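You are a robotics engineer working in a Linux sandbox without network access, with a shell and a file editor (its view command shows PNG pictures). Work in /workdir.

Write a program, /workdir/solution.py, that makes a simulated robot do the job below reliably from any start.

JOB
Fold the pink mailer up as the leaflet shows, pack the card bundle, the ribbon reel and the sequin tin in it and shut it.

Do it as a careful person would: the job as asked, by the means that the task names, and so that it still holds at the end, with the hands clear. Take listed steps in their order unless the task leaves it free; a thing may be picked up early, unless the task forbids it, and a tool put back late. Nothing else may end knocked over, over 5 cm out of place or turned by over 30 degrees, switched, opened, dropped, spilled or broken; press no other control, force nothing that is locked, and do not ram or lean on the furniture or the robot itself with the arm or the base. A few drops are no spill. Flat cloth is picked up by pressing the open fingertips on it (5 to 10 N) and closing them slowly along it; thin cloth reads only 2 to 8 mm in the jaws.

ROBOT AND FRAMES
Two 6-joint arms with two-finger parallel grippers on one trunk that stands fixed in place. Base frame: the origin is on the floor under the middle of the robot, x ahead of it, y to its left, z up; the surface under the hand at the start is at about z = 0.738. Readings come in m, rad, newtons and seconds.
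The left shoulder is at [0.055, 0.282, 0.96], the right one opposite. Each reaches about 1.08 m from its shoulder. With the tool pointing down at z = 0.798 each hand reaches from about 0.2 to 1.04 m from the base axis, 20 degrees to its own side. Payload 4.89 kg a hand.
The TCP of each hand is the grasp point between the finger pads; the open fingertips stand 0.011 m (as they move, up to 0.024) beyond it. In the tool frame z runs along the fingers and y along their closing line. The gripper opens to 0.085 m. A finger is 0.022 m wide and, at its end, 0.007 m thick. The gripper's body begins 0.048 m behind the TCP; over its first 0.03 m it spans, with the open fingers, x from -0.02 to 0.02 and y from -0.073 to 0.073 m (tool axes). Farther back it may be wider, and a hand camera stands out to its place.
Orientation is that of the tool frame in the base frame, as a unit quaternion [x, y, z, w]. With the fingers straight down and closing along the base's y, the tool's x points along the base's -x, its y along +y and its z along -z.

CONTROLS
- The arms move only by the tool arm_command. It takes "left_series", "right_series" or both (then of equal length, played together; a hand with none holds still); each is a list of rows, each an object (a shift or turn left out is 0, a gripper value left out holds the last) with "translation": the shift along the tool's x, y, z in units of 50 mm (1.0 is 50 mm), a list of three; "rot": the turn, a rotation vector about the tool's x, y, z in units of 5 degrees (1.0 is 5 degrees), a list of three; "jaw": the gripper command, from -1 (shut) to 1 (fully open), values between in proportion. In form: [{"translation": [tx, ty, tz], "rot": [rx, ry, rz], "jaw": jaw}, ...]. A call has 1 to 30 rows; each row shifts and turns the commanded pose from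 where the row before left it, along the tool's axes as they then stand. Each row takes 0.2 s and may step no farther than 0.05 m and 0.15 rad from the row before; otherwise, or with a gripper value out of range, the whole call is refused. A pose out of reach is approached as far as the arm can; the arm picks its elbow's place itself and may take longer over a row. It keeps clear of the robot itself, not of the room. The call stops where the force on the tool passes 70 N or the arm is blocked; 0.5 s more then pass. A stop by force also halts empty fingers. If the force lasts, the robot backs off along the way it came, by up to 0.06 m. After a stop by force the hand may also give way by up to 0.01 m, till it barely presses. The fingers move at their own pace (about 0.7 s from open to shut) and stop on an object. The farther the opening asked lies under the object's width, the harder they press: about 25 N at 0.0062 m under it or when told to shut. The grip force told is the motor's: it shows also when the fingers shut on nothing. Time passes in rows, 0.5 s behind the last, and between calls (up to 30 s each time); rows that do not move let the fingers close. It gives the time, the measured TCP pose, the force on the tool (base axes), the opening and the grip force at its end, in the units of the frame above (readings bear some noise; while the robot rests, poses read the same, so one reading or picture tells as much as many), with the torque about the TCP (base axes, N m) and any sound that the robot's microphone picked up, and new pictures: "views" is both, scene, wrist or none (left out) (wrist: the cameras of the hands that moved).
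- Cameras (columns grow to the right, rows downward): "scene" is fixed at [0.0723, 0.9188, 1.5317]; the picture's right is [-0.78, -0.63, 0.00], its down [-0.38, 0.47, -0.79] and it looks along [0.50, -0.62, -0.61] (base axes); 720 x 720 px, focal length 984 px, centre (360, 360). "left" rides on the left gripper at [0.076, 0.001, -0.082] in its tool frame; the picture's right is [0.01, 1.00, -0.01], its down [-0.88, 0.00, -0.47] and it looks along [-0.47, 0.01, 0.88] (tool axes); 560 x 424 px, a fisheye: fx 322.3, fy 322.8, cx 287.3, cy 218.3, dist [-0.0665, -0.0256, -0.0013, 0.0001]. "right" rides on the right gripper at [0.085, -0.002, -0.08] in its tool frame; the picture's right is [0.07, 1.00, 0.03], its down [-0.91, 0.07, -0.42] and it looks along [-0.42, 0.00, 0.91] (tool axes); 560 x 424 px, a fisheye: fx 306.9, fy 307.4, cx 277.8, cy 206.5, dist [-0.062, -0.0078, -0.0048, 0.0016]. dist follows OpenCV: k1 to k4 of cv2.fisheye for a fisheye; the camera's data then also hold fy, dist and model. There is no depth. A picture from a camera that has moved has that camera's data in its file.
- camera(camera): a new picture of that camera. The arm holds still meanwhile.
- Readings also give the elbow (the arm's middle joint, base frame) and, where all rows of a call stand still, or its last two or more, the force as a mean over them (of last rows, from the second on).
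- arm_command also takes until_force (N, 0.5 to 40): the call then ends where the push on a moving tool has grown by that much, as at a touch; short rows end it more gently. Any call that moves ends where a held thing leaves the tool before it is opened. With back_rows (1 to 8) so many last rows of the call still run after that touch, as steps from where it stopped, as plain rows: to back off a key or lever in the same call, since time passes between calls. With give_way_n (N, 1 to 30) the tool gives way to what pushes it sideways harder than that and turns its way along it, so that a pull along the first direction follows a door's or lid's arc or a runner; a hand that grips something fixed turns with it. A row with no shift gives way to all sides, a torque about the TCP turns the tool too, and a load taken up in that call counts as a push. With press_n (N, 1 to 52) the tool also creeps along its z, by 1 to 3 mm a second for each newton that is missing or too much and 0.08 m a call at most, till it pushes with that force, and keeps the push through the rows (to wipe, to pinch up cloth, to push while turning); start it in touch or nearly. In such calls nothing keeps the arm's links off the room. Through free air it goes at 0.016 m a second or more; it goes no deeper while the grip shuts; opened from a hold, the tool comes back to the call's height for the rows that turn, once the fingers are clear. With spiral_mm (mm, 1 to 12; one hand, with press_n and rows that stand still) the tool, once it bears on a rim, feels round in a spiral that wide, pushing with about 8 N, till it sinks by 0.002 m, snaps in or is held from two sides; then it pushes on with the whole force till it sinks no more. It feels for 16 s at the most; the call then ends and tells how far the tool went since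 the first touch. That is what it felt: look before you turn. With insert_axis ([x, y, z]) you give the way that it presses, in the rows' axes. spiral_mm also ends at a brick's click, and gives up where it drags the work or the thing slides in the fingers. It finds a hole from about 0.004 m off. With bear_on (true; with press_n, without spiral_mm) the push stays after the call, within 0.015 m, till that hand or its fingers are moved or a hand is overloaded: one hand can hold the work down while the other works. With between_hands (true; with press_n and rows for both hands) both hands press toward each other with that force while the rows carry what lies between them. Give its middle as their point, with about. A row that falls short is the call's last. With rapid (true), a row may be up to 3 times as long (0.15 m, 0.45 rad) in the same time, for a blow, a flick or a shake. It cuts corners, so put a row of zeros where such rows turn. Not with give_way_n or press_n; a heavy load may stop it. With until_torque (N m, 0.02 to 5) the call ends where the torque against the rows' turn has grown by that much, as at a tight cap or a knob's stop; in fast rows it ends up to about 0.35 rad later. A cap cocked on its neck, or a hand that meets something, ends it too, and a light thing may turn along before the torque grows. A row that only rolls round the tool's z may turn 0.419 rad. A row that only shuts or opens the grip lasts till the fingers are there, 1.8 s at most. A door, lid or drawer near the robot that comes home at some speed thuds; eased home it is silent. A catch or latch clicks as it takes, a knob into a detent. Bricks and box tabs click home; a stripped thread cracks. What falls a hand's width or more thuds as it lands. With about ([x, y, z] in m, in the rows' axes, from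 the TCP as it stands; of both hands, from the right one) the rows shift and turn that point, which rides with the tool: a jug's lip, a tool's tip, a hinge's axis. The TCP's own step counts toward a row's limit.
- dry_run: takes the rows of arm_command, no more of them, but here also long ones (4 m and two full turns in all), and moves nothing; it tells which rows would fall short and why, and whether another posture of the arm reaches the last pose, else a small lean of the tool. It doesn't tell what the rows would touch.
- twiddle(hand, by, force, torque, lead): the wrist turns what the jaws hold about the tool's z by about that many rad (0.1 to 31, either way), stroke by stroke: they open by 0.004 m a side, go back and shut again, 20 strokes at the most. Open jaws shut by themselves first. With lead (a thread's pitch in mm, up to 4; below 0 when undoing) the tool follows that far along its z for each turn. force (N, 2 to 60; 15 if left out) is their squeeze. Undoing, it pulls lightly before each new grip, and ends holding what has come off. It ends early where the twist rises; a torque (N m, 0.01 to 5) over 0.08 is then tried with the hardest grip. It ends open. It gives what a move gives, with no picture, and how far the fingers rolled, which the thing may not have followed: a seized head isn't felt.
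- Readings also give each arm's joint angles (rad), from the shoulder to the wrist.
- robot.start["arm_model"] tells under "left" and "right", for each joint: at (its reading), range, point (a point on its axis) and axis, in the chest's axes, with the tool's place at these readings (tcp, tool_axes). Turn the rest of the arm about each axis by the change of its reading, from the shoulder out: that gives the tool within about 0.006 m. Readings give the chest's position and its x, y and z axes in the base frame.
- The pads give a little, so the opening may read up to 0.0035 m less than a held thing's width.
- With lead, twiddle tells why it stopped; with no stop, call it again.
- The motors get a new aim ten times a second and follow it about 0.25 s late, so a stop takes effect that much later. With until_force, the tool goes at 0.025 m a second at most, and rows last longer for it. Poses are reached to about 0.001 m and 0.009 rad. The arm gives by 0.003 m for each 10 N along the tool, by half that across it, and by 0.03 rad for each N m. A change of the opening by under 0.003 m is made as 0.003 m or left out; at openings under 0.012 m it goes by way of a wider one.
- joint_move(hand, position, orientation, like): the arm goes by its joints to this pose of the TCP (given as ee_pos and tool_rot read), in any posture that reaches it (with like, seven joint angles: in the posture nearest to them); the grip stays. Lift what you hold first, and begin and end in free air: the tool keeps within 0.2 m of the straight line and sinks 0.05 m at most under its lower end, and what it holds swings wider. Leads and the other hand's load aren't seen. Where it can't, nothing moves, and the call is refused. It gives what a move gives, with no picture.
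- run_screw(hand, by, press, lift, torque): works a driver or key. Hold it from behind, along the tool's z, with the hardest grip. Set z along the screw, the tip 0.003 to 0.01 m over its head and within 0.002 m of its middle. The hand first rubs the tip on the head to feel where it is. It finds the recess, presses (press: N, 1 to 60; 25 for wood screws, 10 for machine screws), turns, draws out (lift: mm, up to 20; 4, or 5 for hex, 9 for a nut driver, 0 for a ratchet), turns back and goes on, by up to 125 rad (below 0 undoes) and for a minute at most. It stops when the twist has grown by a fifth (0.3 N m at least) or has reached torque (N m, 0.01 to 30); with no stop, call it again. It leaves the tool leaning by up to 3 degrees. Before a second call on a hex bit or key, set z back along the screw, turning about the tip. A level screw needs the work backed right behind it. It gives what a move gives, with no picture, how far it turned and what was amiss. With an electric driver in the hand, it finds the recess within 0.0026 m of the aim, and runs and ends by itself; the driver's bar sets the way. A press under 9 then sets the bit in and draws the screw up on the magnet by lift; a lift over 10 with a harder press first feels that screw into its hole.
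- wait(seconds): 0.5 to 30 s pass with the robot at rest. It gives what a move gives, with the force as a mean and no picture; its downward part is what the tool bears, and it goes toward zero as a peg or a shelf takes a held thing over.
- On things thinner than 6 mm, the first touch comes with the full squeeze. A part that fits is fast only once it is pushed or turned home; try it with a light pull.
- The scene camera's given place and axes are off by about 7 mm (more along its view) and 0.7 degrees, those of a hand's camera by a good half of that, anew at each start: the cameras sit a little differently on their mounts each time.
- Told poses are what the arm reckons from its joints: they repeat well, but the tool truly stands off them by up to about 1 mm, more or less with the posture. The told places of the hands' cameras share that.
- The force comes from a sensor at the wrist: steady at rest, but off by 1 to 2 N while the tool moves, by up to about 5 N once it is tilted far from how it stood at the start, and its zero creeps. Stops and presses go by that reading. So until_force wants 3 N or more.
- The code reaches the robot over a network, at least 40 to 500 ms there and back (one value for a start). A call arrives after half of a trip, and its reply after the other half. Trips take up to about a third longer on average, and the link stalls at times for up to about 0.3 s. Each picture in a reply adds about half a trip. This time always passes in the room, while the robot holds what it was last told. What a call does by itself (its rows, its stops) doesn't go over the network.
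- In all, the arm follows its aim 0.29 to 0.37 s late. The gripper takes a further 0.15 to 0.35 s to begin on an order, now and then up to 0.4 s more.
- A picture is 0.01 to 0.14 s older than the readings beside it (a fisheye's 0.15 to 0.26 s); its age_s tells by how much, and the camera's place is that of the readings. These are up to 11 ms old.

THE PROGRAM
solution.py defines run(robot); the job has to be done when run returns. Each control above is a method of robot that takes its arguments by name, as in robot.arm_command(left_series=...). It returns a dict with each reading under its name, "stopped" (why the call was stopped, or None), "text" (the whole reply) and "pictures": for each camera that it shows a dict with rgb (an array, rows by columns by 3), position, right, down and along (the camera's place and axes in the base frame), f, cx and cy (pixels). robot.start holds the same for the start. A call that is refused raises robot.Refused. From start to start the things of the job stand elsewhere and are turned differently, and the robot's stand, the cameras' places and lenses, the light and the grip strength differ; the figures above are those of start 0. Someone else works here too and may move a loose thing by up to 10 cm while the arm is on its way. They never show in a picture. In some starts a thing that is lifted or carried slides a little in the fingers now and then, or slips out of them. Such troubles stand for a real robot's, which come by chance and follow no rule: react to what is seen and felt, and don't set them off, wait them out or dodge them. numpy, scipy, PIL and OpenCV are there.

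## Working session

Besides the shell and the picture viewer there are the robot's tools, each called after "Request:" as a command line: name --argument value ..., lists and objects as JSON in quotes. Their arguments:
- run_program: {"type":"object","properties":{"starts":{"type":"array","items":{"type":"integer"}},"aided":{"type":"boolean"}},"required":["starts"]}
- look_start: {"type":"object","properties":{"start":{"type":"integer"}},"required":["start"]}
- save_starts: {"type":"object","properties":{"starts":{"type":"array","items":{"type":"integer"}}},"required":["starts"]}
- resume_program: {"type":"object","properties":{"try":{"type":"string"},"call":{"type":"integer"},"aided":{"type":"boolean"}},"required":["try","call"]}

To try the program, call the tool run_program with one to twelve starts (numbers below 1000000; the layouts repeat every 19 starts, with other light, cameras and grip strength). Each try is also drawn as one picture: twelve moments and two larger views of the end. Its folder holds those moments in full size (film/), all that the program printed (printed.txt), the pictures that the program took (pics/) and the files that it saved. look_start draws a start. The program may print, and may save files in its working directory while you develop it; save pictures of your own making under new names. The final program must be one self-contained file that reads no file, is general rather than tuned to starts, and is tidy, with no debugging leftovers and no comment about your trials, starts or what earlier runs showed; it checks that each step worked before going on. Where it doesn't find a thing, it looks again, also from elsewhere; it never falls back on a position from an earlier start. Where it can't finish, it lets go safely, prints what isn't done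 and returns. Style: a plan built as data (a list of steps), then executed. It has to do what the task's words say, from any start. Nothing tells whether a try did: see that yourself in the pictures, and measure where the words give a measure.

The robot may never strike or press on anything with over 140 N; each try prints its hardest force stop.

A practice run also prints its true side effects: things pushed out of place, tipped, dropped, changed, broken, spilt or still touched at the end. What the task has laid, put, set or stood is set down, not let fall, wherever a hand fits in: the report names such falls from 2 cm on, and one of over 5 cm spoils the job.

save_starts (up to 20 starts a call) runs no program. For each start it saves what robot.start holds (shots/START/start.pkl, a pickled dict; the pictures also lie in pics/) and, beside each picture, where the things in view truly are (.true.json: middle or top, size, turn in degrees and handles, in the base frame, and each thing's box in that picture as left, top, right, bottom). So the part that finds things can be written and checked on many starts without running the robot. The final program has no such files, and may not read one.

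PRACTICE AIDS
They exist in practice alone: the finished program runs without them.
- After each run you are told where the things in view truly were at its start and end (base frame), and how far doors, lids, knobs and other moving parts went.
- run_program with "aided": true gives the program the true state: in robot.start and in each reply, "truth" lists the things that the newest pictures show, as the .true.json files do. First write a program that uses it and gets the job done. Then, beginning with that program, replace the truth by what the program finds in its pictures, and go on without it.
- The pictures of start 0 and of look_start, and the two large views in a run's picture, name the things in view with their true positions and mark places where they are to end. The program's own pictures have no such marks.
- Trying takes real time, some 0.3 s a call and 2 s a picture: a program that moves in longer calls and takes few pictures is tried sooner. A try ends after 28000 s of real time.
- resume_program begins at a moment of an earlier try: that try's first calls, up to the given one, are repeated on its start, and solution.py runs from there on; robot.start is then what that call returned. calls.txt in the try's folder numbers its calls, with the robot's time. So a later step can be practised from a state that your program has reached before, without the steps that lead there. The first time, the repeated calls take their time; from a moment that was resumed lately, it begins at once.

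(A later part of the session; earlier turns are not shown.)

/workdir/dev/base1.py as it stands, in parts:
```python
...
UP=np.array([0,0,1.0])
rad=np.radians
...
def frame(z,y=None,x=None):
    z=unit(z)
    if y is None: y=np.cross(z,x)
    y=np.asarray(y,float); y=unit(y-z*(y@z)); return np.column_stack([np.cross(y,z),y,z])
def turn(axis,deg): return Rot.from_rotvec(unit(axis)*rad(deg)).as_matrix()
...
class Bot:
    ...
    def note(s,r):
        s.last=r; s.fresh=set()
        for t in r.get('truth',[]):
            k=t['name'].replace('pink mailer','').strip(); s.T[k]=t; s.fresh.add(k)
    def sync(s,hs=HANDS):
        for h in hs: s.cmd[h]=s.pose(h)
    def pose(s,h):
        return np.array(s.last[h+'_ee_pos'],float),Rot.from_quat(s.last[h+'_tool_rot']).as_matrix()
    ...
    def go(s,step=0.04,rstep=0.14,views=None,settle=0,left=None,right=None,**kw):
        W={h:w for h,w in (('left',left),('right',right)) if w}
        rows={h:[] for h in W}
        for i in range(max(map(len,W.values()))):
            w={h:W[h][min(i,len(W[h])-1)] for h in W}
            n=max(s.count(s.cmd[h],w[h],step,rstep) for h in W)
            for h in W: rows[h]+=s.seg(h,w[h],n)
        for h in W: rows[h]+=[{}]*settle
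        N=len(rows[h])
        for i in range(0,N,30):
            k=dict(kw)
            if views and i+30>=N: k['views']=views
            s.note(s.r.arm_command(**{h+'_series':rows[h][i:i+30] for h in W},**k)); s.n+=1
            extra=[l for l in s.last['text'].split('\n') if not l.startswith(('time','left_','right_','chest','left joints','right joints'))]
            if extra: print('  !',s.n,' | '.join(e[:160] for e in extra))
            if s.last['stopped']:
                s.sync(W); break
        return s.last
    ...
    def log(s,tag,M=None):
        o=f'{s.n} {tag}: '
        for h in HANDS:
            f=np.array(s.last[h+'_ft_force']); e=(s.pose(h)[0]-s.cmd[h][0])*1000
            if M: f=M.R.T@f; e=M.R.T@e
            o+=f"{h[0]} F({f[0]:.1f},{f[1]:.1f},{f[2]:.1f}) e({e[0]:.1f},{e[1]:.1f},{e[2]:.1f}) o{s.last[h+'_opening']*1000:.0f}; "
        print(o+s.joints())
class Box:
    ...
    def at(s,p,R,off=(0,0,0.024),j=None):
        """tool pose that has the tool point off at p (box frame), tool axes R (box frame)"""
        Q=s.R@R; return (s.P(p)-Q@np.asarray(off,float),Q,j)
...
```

Request:
run_program --starts '[0]' --aided true

```text
start 0: the program ran to its end; ended at 38 s after 20 calls; force stops 0; side effects: hm mailer is still touched; picture: runs/003_start0/film.png
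truly, at the start (base frame, m): pink mailer middle [0.604, 0.19, 0.739], turned -88.0 degrees; card bundle middle [0.778, -0.031, 0.751], turned 53.0 degrees; pink mailer inside top [0.609, 0.19, 0.741], turned -88.0 degrees; ribbon reel middle [0.815, -0.127, 0.751], turned 34.0 degrees; sequin tin middle [0.805, -0.198, 0.752], turned -122.0 degrees; pink mailer left front ear middle [0.506, 0.313, 0.739], turned to -0.0 degrees (shut 90.0, open 0.0); pink mailer left outer wall middle [0.599, 0.323, 0.739], turned to 0.0 degrees (shut 90.0, open 0.0); pink mailer front wall middle [0.509, 0.186, 0.739], turned to 0.0 degrees (shut 90.0, open 0.0); pink mailer left wall top middle [0.598, 0.358, 0.739], turned to 0.0 degrees (shut 90.0, open 0.0); pink mailer left inner wall middle [0.597, 0.392, 0.739], turned to 0.0 degrees (shut 90.0, open 0.0); pink mailer left back ear middle [0.694, 0.32, 0.739], turned to 0.0 degrees (shut 90.0, open 0.0); pink mailer back wall middle [0.7, 0.193, 0.739], turned to -0.0 degrees (shut 90.0, open 0.0); pink mailer right front ear middle [0.514, 0.06, 0.739], turned to -0.0 degrees (shut 90.0, open 0.0); pink mailer right outer wall middle [0.609, 0.056, 0.739], turned to 0.0 degrees (shut 90.0, open 0.0); mug middle [0.685, -0.416, 0.789], turned -142.0 degrees; pink mailer left lid wing middle [0.789, 0.31, 0.739], turned to 0.0 degrees (shut 90.0, open 0.0)
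truly, at the end (base frame, m): pink mailer middle [0.604, 0.19, 0.739], turned -88.0 degrees; card bundle middle [0.778, -0.031, 0.751], turned 53.0 degrees; pink mailer inside top [0.609, 0.19, 0.741], turned -88.0 degrees; ribbon reel middle [0.815, -0.127, 0.751], turned 34.0 degrees; sequin tin middle [0.805, -0.198, 0.752], turned -122.0 degrees; pink mailer left outer wall middle [0.6, 0.323, 0.739], turned to 0.0 degrees (shut 90.0, open 0.0); pink mailer front wall middle [0.509, 0.186, 0.739], turned to -0.0 degrees (shut 90.0, open 0.0); pink mailer left back ear middle [0.694, 0.32, 0.739], turned to 0.0 degrees (shut 90.0, open 0.0); pink mailer left wall top middle [0.598, 0.358, 0.739], turned to -0.0 degrees (shut 90.0, open 0.0); pink mailer right front ear middle [0.515, 0.06, 0.739], turned to 0.0 degrees (shut 90.0, open 0.0); pink mailer back wall middle [0.7, 0.193, 0.739], turned to -0.0 degrees (shut 90.0, open 0.0); pink mailer right outer wall middle [0.609, 0.056, 0.739], turned to -0.0 degrees (shut 90.0, open 0.0); pink mailer left inner wall middle [0.597, 0.392, 0.739], turned to -0.0 degrees (shut 90.0, open 0.0); pink mailer left front ear middle [0.506, 0.313, 0.739], turned to 0.0 degrees (shut 90.0, open 0.0); pink mailer right wall top middle [0.61, 0.022, 0.739], turned to 0.0 degrees (shut 90.0, open 0.0); pink mailer left lid wing middle [0.79, 0.31, 0.739], turned to 0.0 degrees (shut 90.0, open 0.0)
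truly, parts that move: pink mailer left front ear turns from 90 (shut) to 0 (open) degrees: -0 at the start, -0 to -0 on the way, 0 at the end; pink mailer left outer wall turns from 90 (shut) to 0 (open) degrees: 0 at the start, 0 to 0 on the way, 0 at the end; pink mailer front wall turns from 90 (shut) to 0 (open) degrees: 0 at the start, 0 to 0 on the way, -0 at the end; pink mailer left wall top turns from 90 (shut) to 0 (open) degrees: 0 at the start, 0 to 0 on the way, -0 at the end; pink mailer left inner wall turns from 90 (shut) to 0 (open) degrees: 0 at the start, 0 to 0 on the way, -0 at the end; pink mailer left back ear turns from 90 (shut) to 0 (open) degrees: 0 at the start, 0 to 0 on the way, 0 at the end; pink mailer back wall turns from 90 (shut) to 0 (open) degrees: -0 at the start, -0 to -0 on the way, -0 at the end; pink mailer right front ear turns from 90 (shut) to 0 (open) degrees: -0 at the start, -0 to -0 on the way, 0 at the end
.0,1.2) e(0.0,0.0,0.0) o0; r F(0.0,0.1,-0.4) e(0.0,0.0,0.0) o85;  | [0.604, 0.19, 0.739] 2 t0
tip z 0.7386484897742789 0.7467113895877201
3 press: l F(0.6,-0.1,7.2) e(-0.3,0.1,2.6) o0; r F(-0.6,0.1,-0.4) e(-0.2,-0.1,0.0) o85;  | [0.604, 0.19, 0.739] 2 t0
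[[ 0. -1. -0.]
 [-1.  0. -0.]
 [ 0.  0. -1.]]
4 above: l F(0.8,-0.6,6.8) e(-0.3,0.1,2.6) o0; r F(0.0,0.0,0.2) e(-0.2,0.2,-0.0) o85;  | [0.604, 0.19, 0.739] 2 t0
  ! 5 stopped in row 10 (right hand): the force on the tool changed by as much as was asked; the commanded pose now lies on the row's line, as far along as the tool g
5 touch: l F(2.0,-0.4,2.6) e(-0.3,0.1,3.1) o0; r F(-0.2,-0.1,1.2) e(0.0,0.0,0.0) o85;  | [0.604, 0.19, 0.739] 2 t0
tip [-1.35290750e-01 -4.97039181e-02  8.62977468e-05]
6 up: l F(1.9,-0.6,3.0) e(-0.3,0.1,3.1) o0; r F(-0.6,-0.3,0.7) e(-0.2,0.3,-0.6) o85;  | [0.604, 0.19, 0.739] 2 t0
7 in-2: l F(1.8,-0.4,2.5) e(-0.3,0.1,3.1) o0; r F(-0.7,0.5,0.2) e(0.4,0.3,-0.5) o85;  | [0.604, 0.19, 0.739] 2 t0
8 in-1: l F(1.8,-0.2,2.8) e(-0.3,0.1,3.1) o0; r F(-0.6,0.3,0.0) e(0.3,0.0,-0.2) o85;  | [0.604, 0.19, 0.739] 2 t0
9 in0: l F(1.8,-0.5,2.8) e(-0.3,0.1,3.1) o0; r F(-0.5,0.3,0.3) e(0.3,0.8,-0.2) o85;  | [0.604, 0.19, 0.739] 2 t0
10 in1: l F(2.2,-0.5,2.8) e(-0.3,0.1,3.1) o0; r F(-0.7,0.7,0.0) e(-0.3,-0.0,0.0) o85;  | [0.604, 0.19, 0.739] 2 t0
11 in2: l F(2.5,0.3,2.7) e(-0.2,0.2,3.1) o0; r F(-1.9,0.9,2.9) e(0.2,-0.2,0.9) o85;  | [0.604, 0.19, 0.739] 2 t0
12 arc3: l F(1.8,0.1,2.3) e(-0.2,0.2,3.1) o0; r F(-0.8,-0.1,0.0) e(0.1,-0.1,-0.3) o85;  | [0.604, 0.19, 0.739] 2 t0
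13 arc6: l F(1.9,0.1,2.3) e(-0.2,0.2,3.1) o0; r F(-0.4,0.6,0.0) e(-0.1,-0.1,-0.1) o85;  | [0.604, 0.19, 0.739] 2 t0
14 arc10: l F(1.6,0.2,2.6) e(-0.2,0.2,3.1) o0; r F(-0.5,-0.1,-0.1) e(-0.2,0.4,-0.1) o85;  | [0.604, 0.19, 0.739] 2 t0
15 arc15: l F(1.7,0.1,2.5) e(-0.2,0.2,3.1) o0; r F(-0.7,-0.1,-0.1) e(0.1,0.2,0.0) o85;  | [0.604, 0.19, 0.739] 2 t0
16 arc20: l F(2.3,0.2,2.4) e(-0.2,0.2,3.1) o0; r F(-0.4,0.5,-0.2) e(0.2,0.1,-0.1) o85;  | [0.604, 0.19, 0.739] 2 t0
17 arc30: l F(1.6,0.2,2.3) e(-0.2,0.2,3.1) o0; r F(-0.9,0.2,0.3) e(0.3,0.4,-0.4) o85;  | [0.604, 0.19, 0.739] 2 t0
18 arc40: l F(1.7,0.2,2.3) e(-0.2,0.2,3.1) o0; r F(-1.2,0.2,-0.1) e(0.3,-0.2,-0.0) o85;  | [0.604, 0.19, 0.739] 2 t0
19 arc50: l F(2.1,-0.2,2.2) e(-0.3,0.2,3.1) o0; r F(-1.3,-0.2,0.1) e(0.1,-0.1,-0.2) o85;  | [0.604, 0.19, 0.739] 2 t0
20 end: l F(1.9,0.1,2.6) e(-0.3,0.2,3.1) o0; r F(-0.9,-0.1,0.0) e(0.1,-0.1,-0.2) o85;  | [0.604, 0.19, 0.739] 2 t0
59.94085240364075
```

```bash
cd /workdir; cat > dev/m.py <<'EOF'
#!/usr/bin/env python3
# montage: m.py out cols height files...
import sys
from PIL import Image, ImageDraw
out,cols,h=sys.argv[1],int(sys.argv[2]),int(sys.argv[3]); ims=[]
for f in sys.argv[4:]:
    im=Image.open(f).convert('RGB'); im=im.resize((im.width*h//im.height,h),Image.LANCZOS); ImageDraw.Draw(im).text((3,3),f.split('/')[-1],fill=(255,255,0)); ims.append(im)
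rows=[ims[i:i+cols] for i in range(0,len(ims),cols)]
W=Image.new('RGB',(max(sum(i.width for i in r) for r in rows),h*len(rows)))
for j,r in enumerate(rows):
    x=0
    for im in r: W.paste(im,(x,j*h)); x+=im.width
W.save(out)
EOF
chmod +x dev/m.py; ls runs/003_start0/pics; dev/m.py pics/a.png 3 500 $(ls runs/003_start0/pics/*.png | sed -n 4,6p)
```

```text
000_left.json
000_left.png
000_right.json
000_right.png
000_scene.json
000_scene.png
008_right.json
008_right.png
008_scene.json
008_scene.png
025_right.json
025_right.png
025_scene.json
025_scene.png
```

View /workdir/pics/a.png

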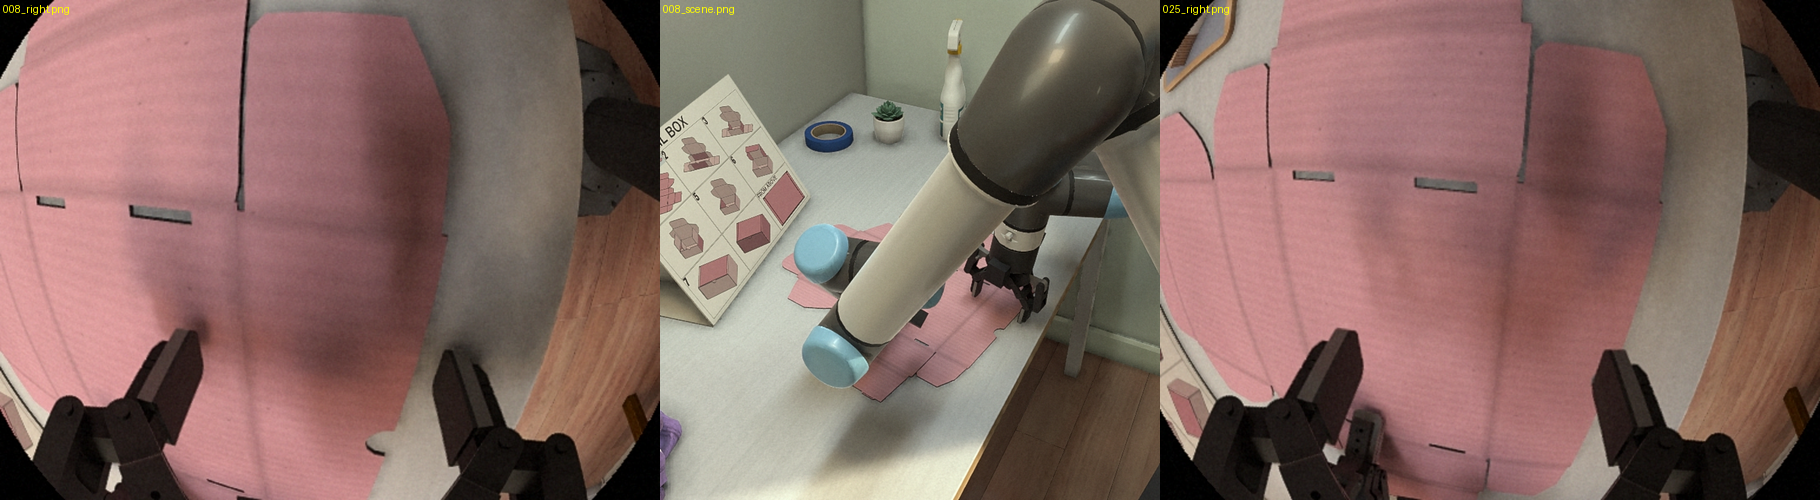

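```bash
cd /workdir; sed -i 's/s.sync(W); break/s.sync(); break/; s/e\[:160\] for e in extra/e[:110] for e in extra/' dev/base1.py; cat > dev/e1.py <<'EOF'
def run(robot):
    b=Bot(robot); M=Box((0.604,0.190),2.0,0.738,0.2035,0.128,0.063); W,H,L=M.W,M.H,M.L
    t0=time.time()
    p,R=b.pose('left'); 
    b.go(left=[b.cmd['left']],settle=5,press_n=15,bear_on=True); b.log('press',M)
    R0=frame(-UP,x=-V)
    e=-W/2-H; v=-0.05
    for lean,dz,push in ((2,0,3),(8,-0.0003,3),(-0.0,0,3)):
        print('--- lean',lean)
        Rr=turn(V,-lean)@R0; off=(0,0.0425,0.011); j=0.085
        if lean==0: Rr=frame(-UP,x=-U); off=(-0.011,0,0.024); j=0
        b.go(right=[M.at([e-0.006,v,0.02],Rr,off,j),M.at([e-0.006,v,0.006],Rr,off,j)],settle=2)
        b.go(right=[M.at([e-0.006,v,-0.005],Rr,off)],step=0.001,until_force=3); b.log('touch',M)
        p,R=b.pose('right'); q=M.R.T@(p+R@off-M.o); print('tip',q)
        z=q[2]+dz
        for d in range(0,push+1):
            b.go(right=[M.at([e+d/1000,v,z],Rr,off)],step=0.003,settle=2); b.log(f'in{d}',M)
        for a in (2,5,10,20):
            r=H-push/1000
            b.go(right=[M.at([-W/2-r*np.cos(rad(a)),v,z+r*np.sin(rad(a))],Rr,off)],step=0.003,settle=2); b.log(f'arc{a}',M)
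        b.go(right=[M.at([e-0.01,v,0.025],Rr,off)],settle=2); b.log('off',M)
    print(time.time()-t0)
EOF
cat dev/base1.py dev/e1.py > solution.py
```

```text
(no output)
```

Request:
resume_program --try "003_start0" --call 4 --aided true

```text
start 0: the program ran to its end; ended at 70 s after 34 calls; force stops 0; side effects: hm mailer is still touched; picture: runs/004_start0/film.png
truly, at the start (base frame, m): pink mailer middle [0.604, 0.19, 0.739], turned -88.0 degrees; card bundle middle [0.778, -0.031, 0.751], turned 53.0 degrees; pink mailer inside top [0.609, 0.19, 0.741], turned -88.0 degrees; ribbon reel middle [0.815, -0.127, 0.751], turned 34.0 degrees; sequin tin middle [0.805, -0.198, 0.752], turned -122.0 degrees; pink mailer left front ear middle [0.506, 0.313, 0.739], turned to -0.0 degrees (shut 90.0, open 0.0); pink mailer left outer wall middle [0.599, 0.323, 0.739], turned to 0.0 degrees (shut 90.0, open 0.0); pink mailer front wall middle [0.509, 0.186, 0.739], turned to 0.0 degrees (shut 90.0, open 0.0); pink mailer left wall top middle [0.598, 0.358, 0.739], turned to 0.0 degrees (shut 90.0, open 0.0); pink mailer left inner wall middle [0.597, 0.392, 0.739], turned to 0.0 degrees (shut 90.0, open 0.0); pink mailer left back ear middle [0.694, 0.32, 0.739], turned to 0.0 degrees (shut 90.0, open 0.0); pink mailer back wall middle [0.7, 0.193, 0.739], turned to -0.0 degrees (shut 90.0, open 0.0); pink mailer right front ear middle [0.514, 0.06, 0.739], turned to -0.0 degrees (shut 90.0, open 0.0); pink mailer right outer wall middle [0.609, 0.056, 0.739], turned to 0.0 degrees (shut 90.0, open 0.0); mug middle [0.685, -0.416, 0.789], turned -142.0 degrees; pink mailer left lid wing middle [0.789, 0.31, 0.739], turned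 to 0.0 degrees (shut 90.0, open 0.0)
truly, at the end (base frame, m): pink mailer middle [0.606, 0.188, 0.739], turned -87.0 degrees; card bundle middle [0.778, -0.031, 0.751], turned 53.0 degrees; pink mailer inside top [0.611, 0.188, 0.741], turned -87.0 degrees; ribbon reel middle [0.815, -0.127, 0.751], turned 34.0 degrees; sequin tin middle [0.805, -0.198, 0.752], turned -122.0 degrees; pink mailer left outer wall middle [0.6, 0.321, 0.739], turned to 0.0 degrees (shut 90.0, open 0.0); pink mailer front wall middle [0.511, 0.183, 0.74], turned to 1.3 degrees (shut 90.0, open 0.0); pink mailer left back ear middle [0.694, 0.319, 0.739], turned to 0.0 degrees (shut 90.0, open 0.0); pink mailer left wall top middle [0.599, 0.356, 0.739], turned to -0.0 degrees (shut 90.0, open 0.0); pink mailer right front ear middle [0.518, 0.057, 0.74], turned to 0.0 degrees (shut 90.0, open 0.0); pink mailer back wall middle [0.702, 0.192, 0.739], turned to 0.0 degrees (shut 90.0, open 0.0); pink mailer left inner wall middle [0.597, 0.39, 0.739], turned to -0.0 degrees (shut 90.0, open 0.0); pink mailer left front ear middle [0.507, 0.31, 0.74], turned to 0.0 degrees (shut 90.0, open 0.0); pink mailer left lid wing middle [0.79, 0.31, 0.739], turned to 0.0 degrees (shut 90.0, open 0.0); pink mailer right outer wall middle [0.612, 0.055, 0.739], turned to 0.0 degrees (shut 90.0, open 0.0); pink mailer lid middle [0.795, 0.197, 0.739], turned to -0.0 degrees (shut 90.0, open 0.0)
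truly, parts that move: pink mailer left front ear turns from 90 (shut) to 0 (open) degrees: -0 at the start, -0 to -0 on the way, 0 at the end; pink mailer left outer wall turns from 90 (shut) to 0 (open) degrees: 0 at the start, 0 to 0 on the way, 0 at the end; pink mailer front wall turns from 90 (shut) to 0 (open) degrees: 0 at the start, 0 to 1.4 on the way, 1.3 at the end; pink mailer left wall top turns from 90 (shut) to 0 (open) degrees: 0 at the start, 0 to 0 on the way, -0 at the end; pink mailer left inner wall turns from 90 (shut) to 0 (open) degrees: 0 at the start, 0 to 0 on the way, -0 at the end; pink mailer left back ear turns from 90 (shut) to 0 (open) degrees: 0 at the start, 0 to 0 on the way, 0 at the end; pink mailer back wall turns from 90 (shut) to 0 (open) degrees: -0 at the start, -0 to -0 on the way, 0 at the end; pink mailer right front ear turns from 90 (shut) to 0 (open) degrees: -0 at the start, -0 to -0 on the way, 0 at the end
796420e-01 -5.01614940e-02 -1.36409158e-05]
15 in0: l F(0.6,3.6,16.0) e(0.1,-0.0,0.0) o0; r F(-1.1,0.7,1.0) e(-0.1,-0.0,0.2) o85; F=0 | [0.606, 0.188, 0.739] 2 t0
16 in1: l F(0.6,3.7,15.7) e(0.1,-0.0,0.0) o0; r F(-1.0,0.3,-0.2) e(0.0,-0.2,0.3) o85; F=0 | [0.606, 0.188, 0.739] 2 t0
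17 in2: l F(0.4,3.8,15.9) e(0.1,-0.0,0.0) o0; r F(-0.8,0.2,0.1) e(-0.5,0.3,0.6) o85; F=0 | [0.606, 0.188, 0.739] 2 t0
18 in3: l F(0.7,3.8,15.6) e(0.1,-0.0,0.0) o0; r F(-1.3,0.5,1.4) e(-0.5,0.2,0.3) o85; F=0 | [0.606, 0.188, 0.739] 2 t0
19 arc2: l F(0.7,4.1,15.8) e(0.1,-0.0,0.0) o0; r F(-0.7,0.3,0.1) e(-0.8,0.3,0.3) o85; F=0 | [0.606, 0.188, 0.739] 2 t0
20 arc5: l F(0.8,3.5,15.9) e(0.1,-0.1,0.0) o0; r F(-0.9,0.4,-0.4) e(-0.3,-0.1,0.4) o85; F=0 | [0.606, 0.188, 0.739] 2 t0
21 arc10: l F(0.9,3.7,15.8) e(0.1,-0.1,0.0) o0; r F(-1.0,0.5,-0.4) e(-0.3,0.3,-0.7) o85; F=0 | [0.606, 0.188, 0.739] 2 t0
22 arc20: l F(0.6,3.8,15.7) e(0.1,-0.1,0.0) o0; r F(-1.0,0.3,-0.2) e(-1.0,0.1,-0.3) o85; F=0 | [0.606, 0.188, 0.739] 2 t0
23 off: l F(0.7,3.5,15.4) e(0.1,-0.1,0.0) o0; r F(-0.4,0.4,0.0) e(-0.7,0.2,-0.4) o85; F=0 | [0.606, 0.188, 0.739] 2 t0
--- lean -0.0
  ! 25 stopped in row 10 (right hand): the force on the tool changed by as much as was asked; the commanded pose now 
25 touch: l F(0.8,3.5,15.8) e(0.0,0.0,0.0) o0; r F(-0.8,0.3,-0.1) e(0.0,0.0,0.0) o0; F=0 | [0.606, 0.188, 0.739] 2 t0
tip [-0.13348787 -0.04996965 -0.00053319]
26 in0: l F(1.1,3.4,15.7) e(0.0,0.0,0.0) o0; r F(-0.4,-0.3,-0.3) e(-0.2,-0.0,0.0) o0; F=0 | [0.606, 0.188, 0.739] 2 t0
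27 in1: l F(1.3,3.0,15.7) e(0.0,0.0,0.0) o0; r F(-0.9,0.1,0.0) e(-0.0,0.2,0.0) o0; F=0 | [0.606, 0.188, 0.739] 2 t0
28 in2: l F(1.1,3.1,15.8) e(0.0,0.0,0.0) o0; r F(-0.5,0.0,0.1) e(-0.1,-0.2,0.3) o0; F=0 | [0.606, 0.188, 0.739] 2 t0
29 in3: l F(1.2,3.0,15.8) e(0.1,-0.0,0.0) o0; r F(-2.9,1.2,1.4) e(-0.3,0.2,-0.1) o0;  | [0.606, 0.188, 0.739] 2 t0
30 arc2: l F(0.9,3.0,15.6) e(0.1,-0.1,0.0) o0; r F(-3.0,-0.8,0.1) e(-0.3,0.3,-0.3) o0; F=1 | [0.606, 0.188, 0.739] 2 t0
31 arc5: l F(1.6,2.8,15.6) e(0.2,-0.2,0.0) o0; r F(-1.0,-0.4,-0.2) e(0.2,0.6,-0.3) o0; F=1 | [0.606, 0.188, 0.739] 3 t0
32 arc10: l F(1.3,2.8,15.9) e(0.2,-0.2,0.0) o0; r F(-0.4,0.1,-0.1) e(-0.3,-0.1,0.1) o0; F=1 | [0.606, 0.188, 0.739] 3 t0
33 arc20: l F(1.2,3.1,15.5) e(0.2,-0.2,0.0) o0; r F(-0.6,0.3,-0.3) e(-0.0,0.4,-0.2) o0; F=1 | [0.606, 0.188, 0.739] 3 t0
34 off: l F(1.8,2.7,16.0) e(0.2,-0.2,0.0) o0; r F(-0.1,-0.1,-0.5) e(0.6,-0.3,-0.2) o0; F=1 | [0.606, 0.188, 0.739] 3 t0
88.91340136528015
```

```bash
cd /workdir; cat $(ls -d runs/* | tail -1)/printed.txt | head -22
```

```text
1 press: l F(-0.2,5.4,13.4) e(0.6,-0.6,-0.7) o0; r F(-0.1,-0.3,0.0) e(-0.0,-0.2,0.1) o85;  | [0.605, 0.189, 0.739] 2 t0
--- lean 2
  ! 3 stopped in row 10 (right hand): the force on the tool changed by as much as was asked; the commanded pose now 
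3 touch: l F(-0.0,5.2,13.3) e(0.0,0.0,0.0) o0; r F(-0.7,0.0,0.2) e(0.0,0.0,0.0) o85;  | [0.605, 0.189, 0.739] 2 t0
tip [-0.1333843  -0.04996047 -0.00049189]
4 in0: l F(0.2,4.9,13.4) e(0.1,-0.0,0.0) o0; r F(-0.2,0.1,0.2) e(0.6,0.7,0.2) o85;  | [0.605, 0.189, 0.739] 2 t0
5 in1: l F(0.3,4.9,13.2) e(0.1,-0.1,0.0) o0; r F(-2.2,0.5,-0.1) e(0.9,0.3,0.2) o85;  | [0.605, 0.189, 0.739] 2 t0
6 in2: l F(0.8,4.2,15.5) e(0.1,-0.1,0.0) o0; r F(-3.9,-0.2,1.5) e(0.1,0.2,0.1) o85;  | [0.605, 0.189, 0.739] 2 t0
7 in3: l F(1.1,3.7,15.4) e(0.3,-0.3,0.0) o0; r F(-3.6,0.7,0.7) e(-0.4,-0.2,0.1) o85;  | [0.606, 0.188, 0.739] 2 t0
8 arc2: l F(1.5,3.4,15.5) e(0.4,-0.3,0.0) o0; r F(-3.1,-1.1,-0.4) e(-0.3,-0.4,-0.4) o85; F=1 | [0.606, 0.188, 0.739] 2 t0
9 arc5: l F(1.6,3.1,15.7) e(0.4,-0.4,0.0) o0; r F(-0.5,0.5,-0.4) e(1.1,-0.1,0.3) o85; F=0 | [0.606, 0.188, 0.739] 2 t0
10 arc10: l F(1.7,3.0,15.8) e(0.4,-0.4,0.0) o0; r F(-0.3,-0.2,0.1) e(0.7,0.6,-0.0) o85; F=0 | [0.606, 0.188, 0.739] 2 t0
11 arc20: l F(1.4,3.5,16.1) e(0.4,-0.4,0.0) o0; r F(-0.2,-0.1,-0.3) e(0.6,0.1,-0.3) o85; F=0 | [0.606, 0.188, 0.739] 2 t0
12 off: l F(1.2,3.3,16.0) e(0.4,-0.4,0.0) o0; r F(-0.1,-0.1,0.3) e(1.0,-0.1,0.1) o85; F=0 | [0.606, 0.188, 0.739] 2 t0
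--- lean 8
  ! 14 stopped in row 9 (right hand): the force on the tool changed by as much as was asked; the commanded pose now l
14 touch: l F(0.6,4.0,15.8) e(0.0,0.0,0.0) o0; r F(-0.9,0.2,0.3) e(0.0,0.0,0.0) o85; F=0 | [0.606, 0.188, 0.739] 2 t0
tip [-1.31796420e-01 -5.01614940e-02 -1.36409158e-05]
15 in0: l F(0.6,3.6,16.0) e(0.1,-0.0,0.0) o0; r F(-1.1,0.7,1.0) e(-0.1,-0.0,0.2) o85; F=0 | [0.606, 0.188, 0.739] 2 t0
16 in1: l F(0.6,3.7,15.7) e(0.1,-0.0,0.0) o0; r F(-1.0,0.3,-0.2) e(0.0,-0.2,0.3) o85; F=0 | [0.606, 0.188, 0.739] 2 t0
17 in2: l F(0.4,3.8,15.9) e(0.1,-0.0,0.0) o0; r F(-0.8,0.2,0.1) e(-0.5,0.3,0.6) o85; F=0 | [0.606, 0.188, 0.739] 2 t0
18 in3: l F(0.7,3.8,15.6) e(0.1,-0.0,0.0) o0; r F(-1.3,0.5,1.4) e(-0.5,0.2,0.3) o85; F=0 | [0.606, 0.188, 0.739] 2 t0
```

```bash
cd /workdir; cat >> dev/base1.py <<'EOF'
import builtins
def print(*a):
    with open('log.txt','a') as f: builtins.print(*a,file=f)
def tip(b,M,h,off):
    p,R=b.pose(h); return M.R.T@(p+R@np.asarray(off,float)-M.o)
EOF
sed -i "s/if extra: print/extra=[e for e in extra if 'as much as was asked' not in e]\n            if extra: print/" dev/base1.py
cat > dev/l <<'EOF'
#!/bin/bash
d=$(ls -d /workdir/runs/* | tail -1); echo $d; cat $(find $d -name log.txt)
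EOF
chmod +x dev/l
cat > dev/e1.py <<'EOF'
def run(robot):
    b=Bot(robot); M=Box((0.604,0.190),2.0,0.738,0.2035,0.128,0.063); W,H,L=M.W,M.H,M.L
    t0=time.time()
    Rl=turn(V,10)@frame(-UP,x=V)
    e=-W/2-H; v=0.03
    Rr=frame(-UP,x=-U); off=(-0.011,0,0.024)
    b.go(left=[M.at([0.045,v+0.1,0.2],Rl,j=0),M.at([0.045,v,0.015],Rl,j=0)],right=[M.at([e-0.006,v-0.2,0.2],Rr,off,0),M.at([e-0.006,v,0.01],Rr,off,0)],settle=2); b.log('above',M)
    b.go(left=[b.cmd['left']],settle=10,press_n=20,bear_on=True); b.sync(['left']); b.log('press',M)
    b.go(right=[M.at([e-0.006,v,-0.005],Rr,off)],step=0.002,until_force=3); b.log('touch',M)
    z=tip(b,M,'right',off)[2]
    b.go(right=[M.at([e+0.006,v,z],Rr,off)],step=0.001,until_force=5); b.log('edge',M)
    q=tip(b,M,'right',off); print(q)
    r=-W/2-q[0]-0.001
    for A in ((0,2,5),(10,15),(20,25,30),(35,40,45)):
        b.go(right=[M.at([-W/2-r*np.cos(rad(a)),v,z+r*np.sin(rad(a))],Rr,off) for a in A],step=0.005); b.log(f'arc{A}',M)
    b.go(right=[M.at([e-0.01,v,0.06],Rr,off)],settle=2,views='both'); b.log('off',M)
    b.note(robot.wait(seconds=3)); b.log('wait',M)
    print(time.time()-t0)
EOF
cat dev/base1.py dev/e1.py > solution.py
```

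```text
(no output)
```

Request:
run_program --starts '[0]' --aided true

```text
start 0: the program ran to its end; ended at 26 s after 10 calls; force stops 0; side effects: hm mailer is still touched; picture: runs/005_start0/film.png
truly, at the start (base frame, m): pink mailer middle [0.604, 0.19, 0.739], turned -88.0 degrees; card bundle middle [0.778, -0.031, 0.751], turned 53.0 degrees; pink mailer inside top [0.609, 0.19, 0.741], turned -88.0 degrees; ribbon reel middle [0.815, -0.127, 0.751], turned 34.0 degrees; sequin tin middle [0.805, -0.198, 0.752], turned -122.0 degrees; pink mailer left front ear middle [0.506, 0.313, 0.739], turned to -0.0 degrees (shut 90.0, open 0.0); pink mailer left outer wall middle [0.599, 0.323, 0.739], turned to 0.0 degrees (shut 90.0, open 0.0); pink mailer front wall middle [0.509, 0.186, 0.739], turned to 0.0 degrees (shut 90.0, open 0.0); pink mailer left wall top middle [0.598, 0.358, 0.739], turned to 0.0 degrees (shut 90.0, open 0.0); pink mailer left inner wall middle [0.597, 0.392, 0.739], turned to 0.0 degrees (shut 90.0, open 0.0); pink mailer left back ear middle [0.694, 0.32, 0.739], turned to 0.0 degrees (shut 90.0, open 0.0); pink mailer back wall middle [0.7, 0.193, 0.739], turned to -0.0 degrees (shut 90.0, open 0.0); pink mailer right front ear middle [0.514, 0.06, 0.739], turned to -0.0 degrees (shut 90.0, open 0.0); pink mailer right outer wall middle [0.609, 0.056, 0.739], turned to 0.0 degrees (shut 90.0, open 0.0); mug middle [0.685, -0.416, 0.789], turned -142.0 degrees; pink mailer left lid wing middle [0.789, 0.31, 0.739], turned to 0.0 degrees (shut 90.0, open 0.0)
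truly, at the end (base frame, m): pink mailer middle [0.604, 0.19, 0.739], turned -88.0 degrees; card bundle middle [0.778, -0.031, 0.751], turned 53.0 degrees; pink mailer inside top [0.608, 0.19, 0.741], turned -88.0 degrees; ribbon reel middle [0.815, -0.127, 0.751], turned 34.0 degrees; sequin tin middle [0.805, -0.198, 0.752], turned -122.0 degrees; pink mailer back wall middle [0.7, 0.193, 0.739], turned to 0.0 degrees (shut 90.0, open 0.0); pink mailer front wall middle [0.509, 0.186, 0.74], turned to 1.0 degrees (shut 90.0, open 0.0); pink mailer left back ear middle [0.694, 0.32, 0.739], turned to 0.0 degrees (shut 90.0, open 0.0); pink mailer left outer wall middle [0.599, 0.323, 0.739], turned to 0.0 degrees (shut 90.0, open 0.0); pink mailer left front ear middle [0.506, 0.313, 0.74], turned to -0.0 degrees (shut 90.0, open 0.0); pink mailer lid middle [0.793, 0.196, 0.739], turned to -0.0 degrees (shut 90.0, open 0.0); pink mailer left wall top middle [0.598, 0.358, 0.739], turned to -0.0 degrees (shut 90.0, open 0.0); pink mailer right back ear middle [0.702, 0.066, 0.739], turned to 0.0 degrees (shut 90.0, open 0.0); pink mailer left lid wing middle [0.789, 0.31, 0.739], turned to 0.0 degrees (shut 90.0, open 0.0); pink mailer right outer wall middle [0.609, 0.056, 0.739], turned to 0.0 degrees (shut 90.0, open 0.0); pink mailer left inner wall middle [0.597, 0.392, 0.739], turned to -0.0 degrees (shut 90.0, open 0.0)
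truly, parts that move: pink mailer left front ear turns from 90 (shut) to 0 (open) degrees: -0 at the start, -0 to -0 on the way, -0 at the end; pink mailer left outer wall turns from 90 (shut) to 0 (open) degrees: 0 at the start, 0 to 0 on the way, 0 at the end; pink mailer front wall turns from 90 (shut) to 0 (open) degrees: 0 at the start, 0 to 3.7 on the way, 1 at the end; pink mailer left wall top turns from 90 (shut) to 0 (open) degrees: 0 at the start, 0 to 0 on the way, -0 at the end; pink mailer left inner wall turns from 90 (shut) to 0 (open) degrees: 0 at the start, 0 to 0 on the way, -0 at the end; pink mailer left back ear turns from 90 (shut) to 0 (open) degrees: 0 at the start, 0 to 0 on the way, 0 at the end; pink mailer back wall turns from 90 (shut) to 0 (open) degrees: -0 at the start, -0 to -0 on the way, 0 at the end; pink mailer right front ear turns from 90 (shut) to 0 (open) degrees: -0 at the start, -0 to -0 on the way, -0 at the end
```

```bash
cd /workdir; dev/l
```

```text
/workdir/runs/005_start0
1 above: l F(0.2,-0.3,0.1) e(0.5,-0.0,0.3) o0; r F(-0.4,-0.4,0.0) e(-0.5,0.8,0.5) o0;  | [0.604, 0.19, 0.739] 2 t0
2 press: l F(1.5,1.2,19.6) e(0.0,0.0,0.0) o0; r F(-0.5,-0.1,0.2) e(-0.6,0.6,0.9) o0;  | [0.604, 0.19, 0.739] 2 t0
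3 touch: l F(1.4,1.2,19.5) e(0.0,0.0,0.0) o0; r F(-0.8,0.2,0.3) e(0.0,0.0,0.0) o0;  | [0.604, 0.19, 0.739] 2 t0
4 edge: l F(1.6,1.1,19.4) e(0.0,0.0,0.0) o0; r F(-0.2,-0.4,-0.2) e(0.0,0.0,0.0) o0;  | [0.604, 0.19, 0.739] 2 t0
[-0.12671425  0.03066282 -0.00069958]
5 arc(0, 2, 5): l F(1.7,1.5,19.2) e(0.0,0.0,0.0) o0; r F(-3.5,0.4,-1.5) e(-1.1,0.1,-0.6) o0; F=4 | [0.604, 0.19, 0.739] 2 t0
6 arc(10, 15): l F(1.6,1.4,19.2) e(0.0,0.0,0.0) o0; r F(-0.1,0.4,-0.2) e(0.1,-0.1,-0.5) o0; F=1 | [0.604, 0.19, 0.739] 2 t0
7 arc(20, 25, 30): l F(1.5,1.6,19.6) e(0.0,0.0,0.0) o0; r F(-0.2,0.0,-0.2) e(0.1,-0.2,-0.2) o0; F=1 | [0.604, 0.19, 0.739] 2 t0
8 arc(35, 40, 45): l F(1.6,1.0,19.5) e(0.0,0.0,0.0) o0; r F(-0.5,0.1,-0.3) e(-0.3,0.1,0.5) o0; F=1 | [0.604, 0.19, 0.739] 2 t0
9 off: l F(-0.9,0.6,22.4) e(0.1,-0.0,-0.1) o0; r F(0.1,0.1,-0.2) e(0.1,-0.0,0.4) o0; F=1 | [0.604, 0.19, 0.739] 2 t0
9 wait: l F(1.3,1.4,19.7) e(-0.0,-0.1,0.0) o0; r F(0.1,0.3,0.1) e(0.3,-0.0,0.3) o0; F=1 | [0.604, 0.19, 0.739] 2 t0
39.45732760429382
```

```bash
cd /workdir; cat > dev/e1.py <<'EOF'
def run(robot):
    b=Bot(robot); M=Box((0.604,0.190),2.0,0.738,0.2035,0.128,0.063); W,H,L=M.W,M.H,M.L
    t0=time.time()
    e=-W/2-H; v=0.03
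    Rr=frame(-UP,x=-U); off=(-0.011,0,0.024)
    b.go(left=[b.cmd['left']],settle=4,press_n=35,bear_on=True); b.sync(['left']); b.log('press',M)
    q=tip(b,M,'right',off); print(q); z=q[2]
    r=-W/2-q[0]-0.003
    for A in ((0,),(2,),(4,),(7,),(10,),(15,),(20,),(25,30),(35,40,45)):
        b.go(right=[M.at([-W/2-r*np.cos(rad(a)),v,z+r*np.sin(rad(a))],Rr,off) for a in A],step=0.005,settle=3); b.log(f'arc{A}',M)
    b.go(right=[M.at([e-0.01,v,0.06],Rr,off)],settle=2); b.log('off',M)
    b.note(robot.wait(seconds=2)); b.log('wait',M)
    print(time.time()-t0)
EOF
cat dev/base1.py dev/e1.py > solution.py
```

```text
(no output)
```

Request:
resume_program --try "005_start0" --call 4 --aided true

```text
start 0: the program ran to its end; ended at 37 s after 12 calls; force stops 0; side effects: hm mailer is still touched; picture: runs/006_start0/film.png
truly, at the start (base frame, m): pink mailer middle [0.604, 0.19, 0.739], turned -88.0 degrees; card bundle middle [0.778, -0.031, 0.751], turned 53.0 degrees; pink mailer inside top [0.609, 0.19, 0.741], turned -88.0 degrees; ribbon reel middle [0.815, -0.127, 0.751], turned 34.0 degrees; sequin tin middle [0.805, -0.198, 0.752], turned -122.0 degrees; pink mailer left front ear middle [0.506, 0.313, 0.739], turned to -0.0 degrees (shut 90.0, open 0.0); pink mailer left outer wall middle [0.599, 0.323, 0.739], turned to 0.0 degrees (shut 90.0, open 0.0); pink mailer front wall middle [0.509, 0.186, 0.739], turned to 0.0 degrees (shut 90.0, open 0.0); pink mailer left wall top middle [0.598, 0.358, 0.739], turned to 0.0 degrees (shut 90.0, open 0.0); pink mailer left inner wall middle [0.597, 0.392, 0.739], turned to 0.0 degrees (shut 90.0, open 0.0); pink mailer left back ear middle [0.694, 0.32, 0.739], turned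 to 0.0 degrees (shut 90.0, open 0.0); pink mailer back wall middle [0.7, 0.193, 0.739], turned to -0.0 degrees (shut 90.0, open 0.0); pink mailer right front ear middle [0.514, 0.06, 0.739], turned to -0.0 degrees (shut 90.0, open 0.0); pink mailer right outer wall middle [0.609, 0.056, 0.739], turned to 0.0 degrees (shut 90.0, open 0.0); mug middle [0.685, -0.416, 0.789], turned -142.0 degrees; pink mailer left lid wing middle [0.789, 0.31, 0.739], turned to 0.0 degrees (shut 90.0, open 0.0)
truly, at the end (base frame, m): pink mailer middle [0.604, 0.19, 0.739], turned -88.0 degrees; card bundle middle [0.778, -0.031, 0.751], turned 53.0 degrees; pink mailer inside top [0.609, 0.19, 0.741], turned -88.0 degrees; ribbon reel middle [0.815, -0.127, 0.751], turned 34.0 degrees; sequin tin middle [0.805, -0.198, 0.752], turned -122.0 degrees; pink mailer back wall middle [0.7, 0.193, 0.739], turned to 0.0 degrees (shut 90.0, open 0.0); pink mailer front wall middle [0.509, 0.186, 0.739], turned to 0.3 degrees (shut 90.0, open 0.0); pink mailer left back ear middle [0.694, 0.32, 0.739], turned to 0.0 degrees (shut 90.0, open 0.0); pink mailer left outer wall middle [0.6, 0.323, 0.739], turned to 0.0 degrees (shut 90.0, open 0.0); pink mailer left front ear middle [0.506, 0.313, 0.739], turned to -0.0 degrees (shut 90.0, open 0.0); pink mailer lid middle [0.793, 0.196, 0.739], turned to -0.0 degrees (shut 90.0, open 0.0); pink mailer left wall top middle [0.598, 0.358, 0.739], turned to -0.0 degrees (shut 90.0, open 0.0); pink mailer right back ear middle [0.703, 0.066, 0.739], turned to 0.0 degrees (shut 90.0, open 0.0); pink mailer left lid wing middle [0.789, 0.31, 0.739], turned to 0.0 degrees (shut 90.0, open 0.0); pink mailer right outer wall middle [0.609, 0.056,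 0.739], turned to 0.0 degrees (shut 90.0, open 0.0); pink mailer left inner wall middle [0.597, 0.392, 0.739], turned to -0.0 degrees (shut 90.0, open 0.0)
truly, parts that move: pink mailer left front ear turns from 90 (shut) to 0 (open) degrees: -0 at the start, -0 to -0 on the way, -0 at the end; pink mailer left outer wall turns from 90 (shut) to 0 (open) degrees: 0 at the start, 0 to 0 on the way, 0 at the end; pink mailer front wall turns from 90 (shut) to 0 (open) degrees: 0 at the start, 0 to 6.1 on the way, 0.3 at the end; pink mailer left wall top turns from 90 (shut) to 0 (open) degrees: 0 at the start, 0 to 0 on the way, -0 at the end; pink mailer left inner wall turns from 90 (shut) to 0 (open) degrees: 0 at the start, 0 to 0 on the way, -0 at the end; pink mailer left back ear turns from 90 (shut) to 0 (open) degrees: 0 at the start, 0 to 0 on the way, 0 at the end; pink mailer back wall turns from 90 (shut) to 0 (open) degrees: -0 at the start, -0 to -0 on the way, 0 at the end; pink mailer right front ear turns from 90 (shut) to 0 (open) degrees: -0 at the start, -0 to -0 on the way, -0 at the end
```

```bash
cd /workdir; dev/l
```

```text
/workdir/runs/006_start0
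1 press: l F(-3.1,2.6,36.5) e(0.0,0.0,0.0) o0; r F(-0.3,0.1,0.0) e(-0.5,-0.1,0.3) o0;  | [0.604, 0.19, 0.739] 2 t0
[-0.12721394  0.03068027 -0.00029958]
2 arc(0,): l F(-3.3,2.5,36.1) e(0.0,0.0,0.0) o0; r F(-6.3,0.8,0.4) e(-2.3,0.2,-0.2) o0;  | [0.604, 0.19, 0.739] 2 t0
3 arc(2,): l F(-2.7,2.4,36.0) e(0.0,0.0,0.0) o0; r F(-6.1,0.8,-1.0) e(-2.4,0.0,-0.8) o0; F=2 | [0.604, 0.19, 0.739] 2 t0
4 arc(4,): l F(-2.4,2.5,36.4) e(0.1,-0.1,0.0) o0; r F(-6.2,1.0,-1.1) e(-2.2,0.1,-0.7) o0; F=3 | [0.604, 0.19, 0.739] 2 t0
5 arc(7,): l F(-2.4,2.2,36.5) e(0.1,-0.1,0.0) o0; r F(-5.6,0.9,-2.2) e(-2.4,-0.1,-0.9) o0; F=6 | [0.604, 0.19, 0.739] 2 t0
6 arc(10,): l F(-2.5,2.5,36.2) e(0.1,-0.1,0.0) o0; r F(-0.8,0.0,-0.3) e(-0.5,-0.7,-0.2) o0;  | [0.604, 0.19, 0.739] 2 t0
7 arc(15,): l F(-2.5,2.5,36.4) e(0.2,-0.1,0.0) o0; r F(-0.5,0.2,0.2) e(-0.8,-0.4,0.3) o0;  | [0.604, 0.19, 0.739] 2 t0
8 arc(20,): l F(-2.5,2.6,36.4) e(0.2,-0.1,0.0) o0; r F(-0.8,0.0,-0.1) e(-0.3,-0.8,0.1) o0;  | [0.604, 0.19, 0.739] 2 t0
9 arc(25, 30): l F(-2.5,2.1,36.4) e(0.2,-0.1,0.0) o0; r F(-0.9,0.3,-0.4) e(-0.2,-0.2,-0.0) o0;  | [0.604, 0.19, 0.739] 2 t0
10 arc(35, 40, 45): l F(-2.6,2.2,36.3) e(0.2,-0.1,0.0) o0; r F(-0.5,-0.2,-0.2) e(-0.2,-0.2,0.0) o0;  | [0.604, 0.19, 0.739] 2 t0
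11 off: l F(-2.3,2.1,36.4) e(0.2,-0.2,0.0) o0; r F(-0.3,-0.1,0.2) e(0.1,-0.0,-0.5) o0;  | [0.604, 0.19, 0.739] 2 t0
11 wait: l F(-2.5,1.6,36.3) e(0.2,-0.2,0.0) o0; r F(-0.3,-0.1,0.4) e(0.1,0.1,-0.4) o0;  | [0.604, 0.19, 0.739] 2 t0
40.459208965301514
```

```bash
cd /workdir; cat > dev/e1.py <<'EOF'
def run(robot):
    b=Bot(robot); M=Box((0.604,0.190),2.0,0.738,0.2035,0.128,0.063); W,H,L=M.W,M.H,M.L
    t0=time.time()
    e=-W/2-H; v=0.03
    Rr=frame(-UP,x=-U); off=(-0.011,0,0.024)
    b.go(left=[b.cmd['left']],settle=4,press_n=35,bear_on=True); b.sync(['left']); b.log('press',M)
    q=tip(b,M,'right',off); print(q); z=q[2]-0.0005
    r=-W/2-q[0]-0.005
    b.go(right=[M.at([q[0]-0.001,v,z],Rr,off)])
    for A in ((0,),(5,10,15),(20,),(25,30),(35,40,45)):
        b.go(right=[M.at([-W/2-r*np.cos(rad(a)),v,z+r*np.sin(rad(a))],Rr,off) for a in A],step=0.006,settle=2); b.log(f'arc{A}',M)
    b.go(right=[M.at([e-0.01,v,0.07],Rr,off)],settle=2); b.log('off',M)
    b.note(robot.wait(seconds=2)); b.log('wait',M)
    print(time.time()-t0)
EOF
cat dev/base1.py dev/e1.py > solution.py
```

```text
(no output)
```

Request:
resume_program --try "005_start0" --call 4 --aided true

```text
start 0: the program ran to its end; ended at 29 s after 9 calls; force stops 0; side effects: hm mailer is still touched; picture: runs/007_start0/film.png
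truly, at the start (base frame, m): pink mailer middle [0.604, 0.19, 0.739], turned -88.0 degrees; card bundle middle [0.778, -0.031, 0.751], turned 53.0 degrees; pink mailer inside top [0.609, 0.19, 0.741], turned -88.0 degrees; ribbon reel middle [0.815, -0.127, 0.751], turned 34.0 degrees; sequin tin middle [0.805, -0.198, 0.752], turned -122.0 degrees; pink mailer left front ear middle [0.506, 0.313, 0.739], turned to -0.0 degrees (shut 90.0, open 0.0); pink mailer left outer wall middle [0.599, 0.323, 0.739], turned to 0.0 degrees (shut 90.0, open 0.0); pink mailer front wall middle [0.509, 0.186, 0.739], turned to 0.0 degrees (shut 90.0, open 0.0); pink mailer left wall top middle [0.598, 0.358, 0.739], turned to 0.0 degrees (shut 90.0, open 0.0); pink mailer left inner wall middle [0.597, 0.392, 0.739], turned to 0.0 degrees (shut 90.0, open 0.0); pink mailer left back ear middle [0.694, 0.32, 0.739], turned to 0.0 degrees (shut 90.0, open 0.0); pink mailer back wall middle [0.7, 0.193, 0.739], turned to -0.0 degrees (shut 90.0, open 0.0); pink mailer right front ear middle [0.514, 0.06, 0.739], turned to -0.0 degrees (shut 90.0, open 0.0); pink mailer right outer wall middle [0.609, 0.056, 0.739], turned to 0.0 degrees (shut 90.0, open 0.0); mug middle [0.685, -0.416, 0.789], turned -142.0 degrees; pink mailer left lid wing middle [0.789, 0.31, 0.739], turned to 0.0 degrees (shut 90.0, open 0.0)
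truly, at the end (base frame, m): pink mailer middle [0.605, 0.19, 0.739], turned -88.0 degrees; card bundle middle [0.778, -0.031, 0.751], turned 53.0 degrees; pink mailer inside top [0.609, 0.19, 0.741], turned -88.0 degrees; ribbon reel middle [0.815, -0.127, 0.751], turned 34.0 degrees; sequin tin middle [0.805, -0.198, 0.752], turned -122.0 degrees; pink mailer back wall middle [0.701, 0.193, 0.739], turned to 0.0 degrees (shut 90.0, open 0.0); pink mailer front wall middle [0.511, 0.187, 0.748], turned to 17.0 degrees (shut 90.0, open 0.0); pink mailer left back ear middle [0.695, 0.32, 0.739], turned to 0.0 degrees (shut 90.0, open 0.0); pink mailer left outer wall middle [0.601, 0.323, 0.739], turned to 0.0 degrees (shut 90.0, open 0.0); pink mailer left front ear middle [0.508, 0.314, 0.748], turned to -0.0 degrees (shut 90.0, open 0.0); pink mailer lid middle [0.794, 0.196, 0.739], turned to -0.0 degrees (shut 90.0, open 0.0); pink mailer left wall top middle [0.6, 0.358, 0.739], turned to -0.0 degrees (shut 90.0, open 0.0); pink mailer right back ear middle [0.703, 0.066, 0.739], turned to 0.0 degrees (shut 90.0, open 0.0); pink mailer left lid wing middle [0.791, 0.309, 0.739], turned to 0.0 degrees (shut 90.0, open 0.0); pink mailer right outer wall middle [0.609, 0.056, 0.739], turned to 0.0 degrees (shut 90.0, open 0.0); pink mailer left inner wall middle [0.599, 0.392, 0.739], turned to -0.0 degrees (shut 90.0, open 0.0)
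truly, parts that move: pink mailer left front ear turns from 90 (shut) to 0 (open) degrees: -0 at the start, -0 to -0 on the way, -0 at the end; pink mailer left outer wall turns from 90 (shut) to 0 (open) degrees: 0 at the start, 0 to 0 on the way, 0 at the end; pink mailer front wall turns from 90 (shut) to 0 (open) degrees: 0 at the start, 0 to 42.7 on the way, 17 at the end; pink mailer left wall top turns from 90 (shut) to 0 (open) degrees: 0 at the start, 0 to 0 on the way, -0 at the end; pink mailer left inner wall turns from 90 (shut) to 0 (open) degrees: 0 at the start, 0 to 0 on the way, -0 at the end; pink mailer left back ear turns from 90 (shut) to 0 (open) degrees: 0 at the start, 0 to 0 on the way, 0 at the end; pink mailer back wall turns from 90 (shut) to 0 (open) degrees: -0 at the start, -0 to -0 on the way, 0 at the end; pink mailer right front ear turns from 90 (shut) to 0 (open) degrees: -0 at the start, -0 to -0 on the way, -0 at the end
```

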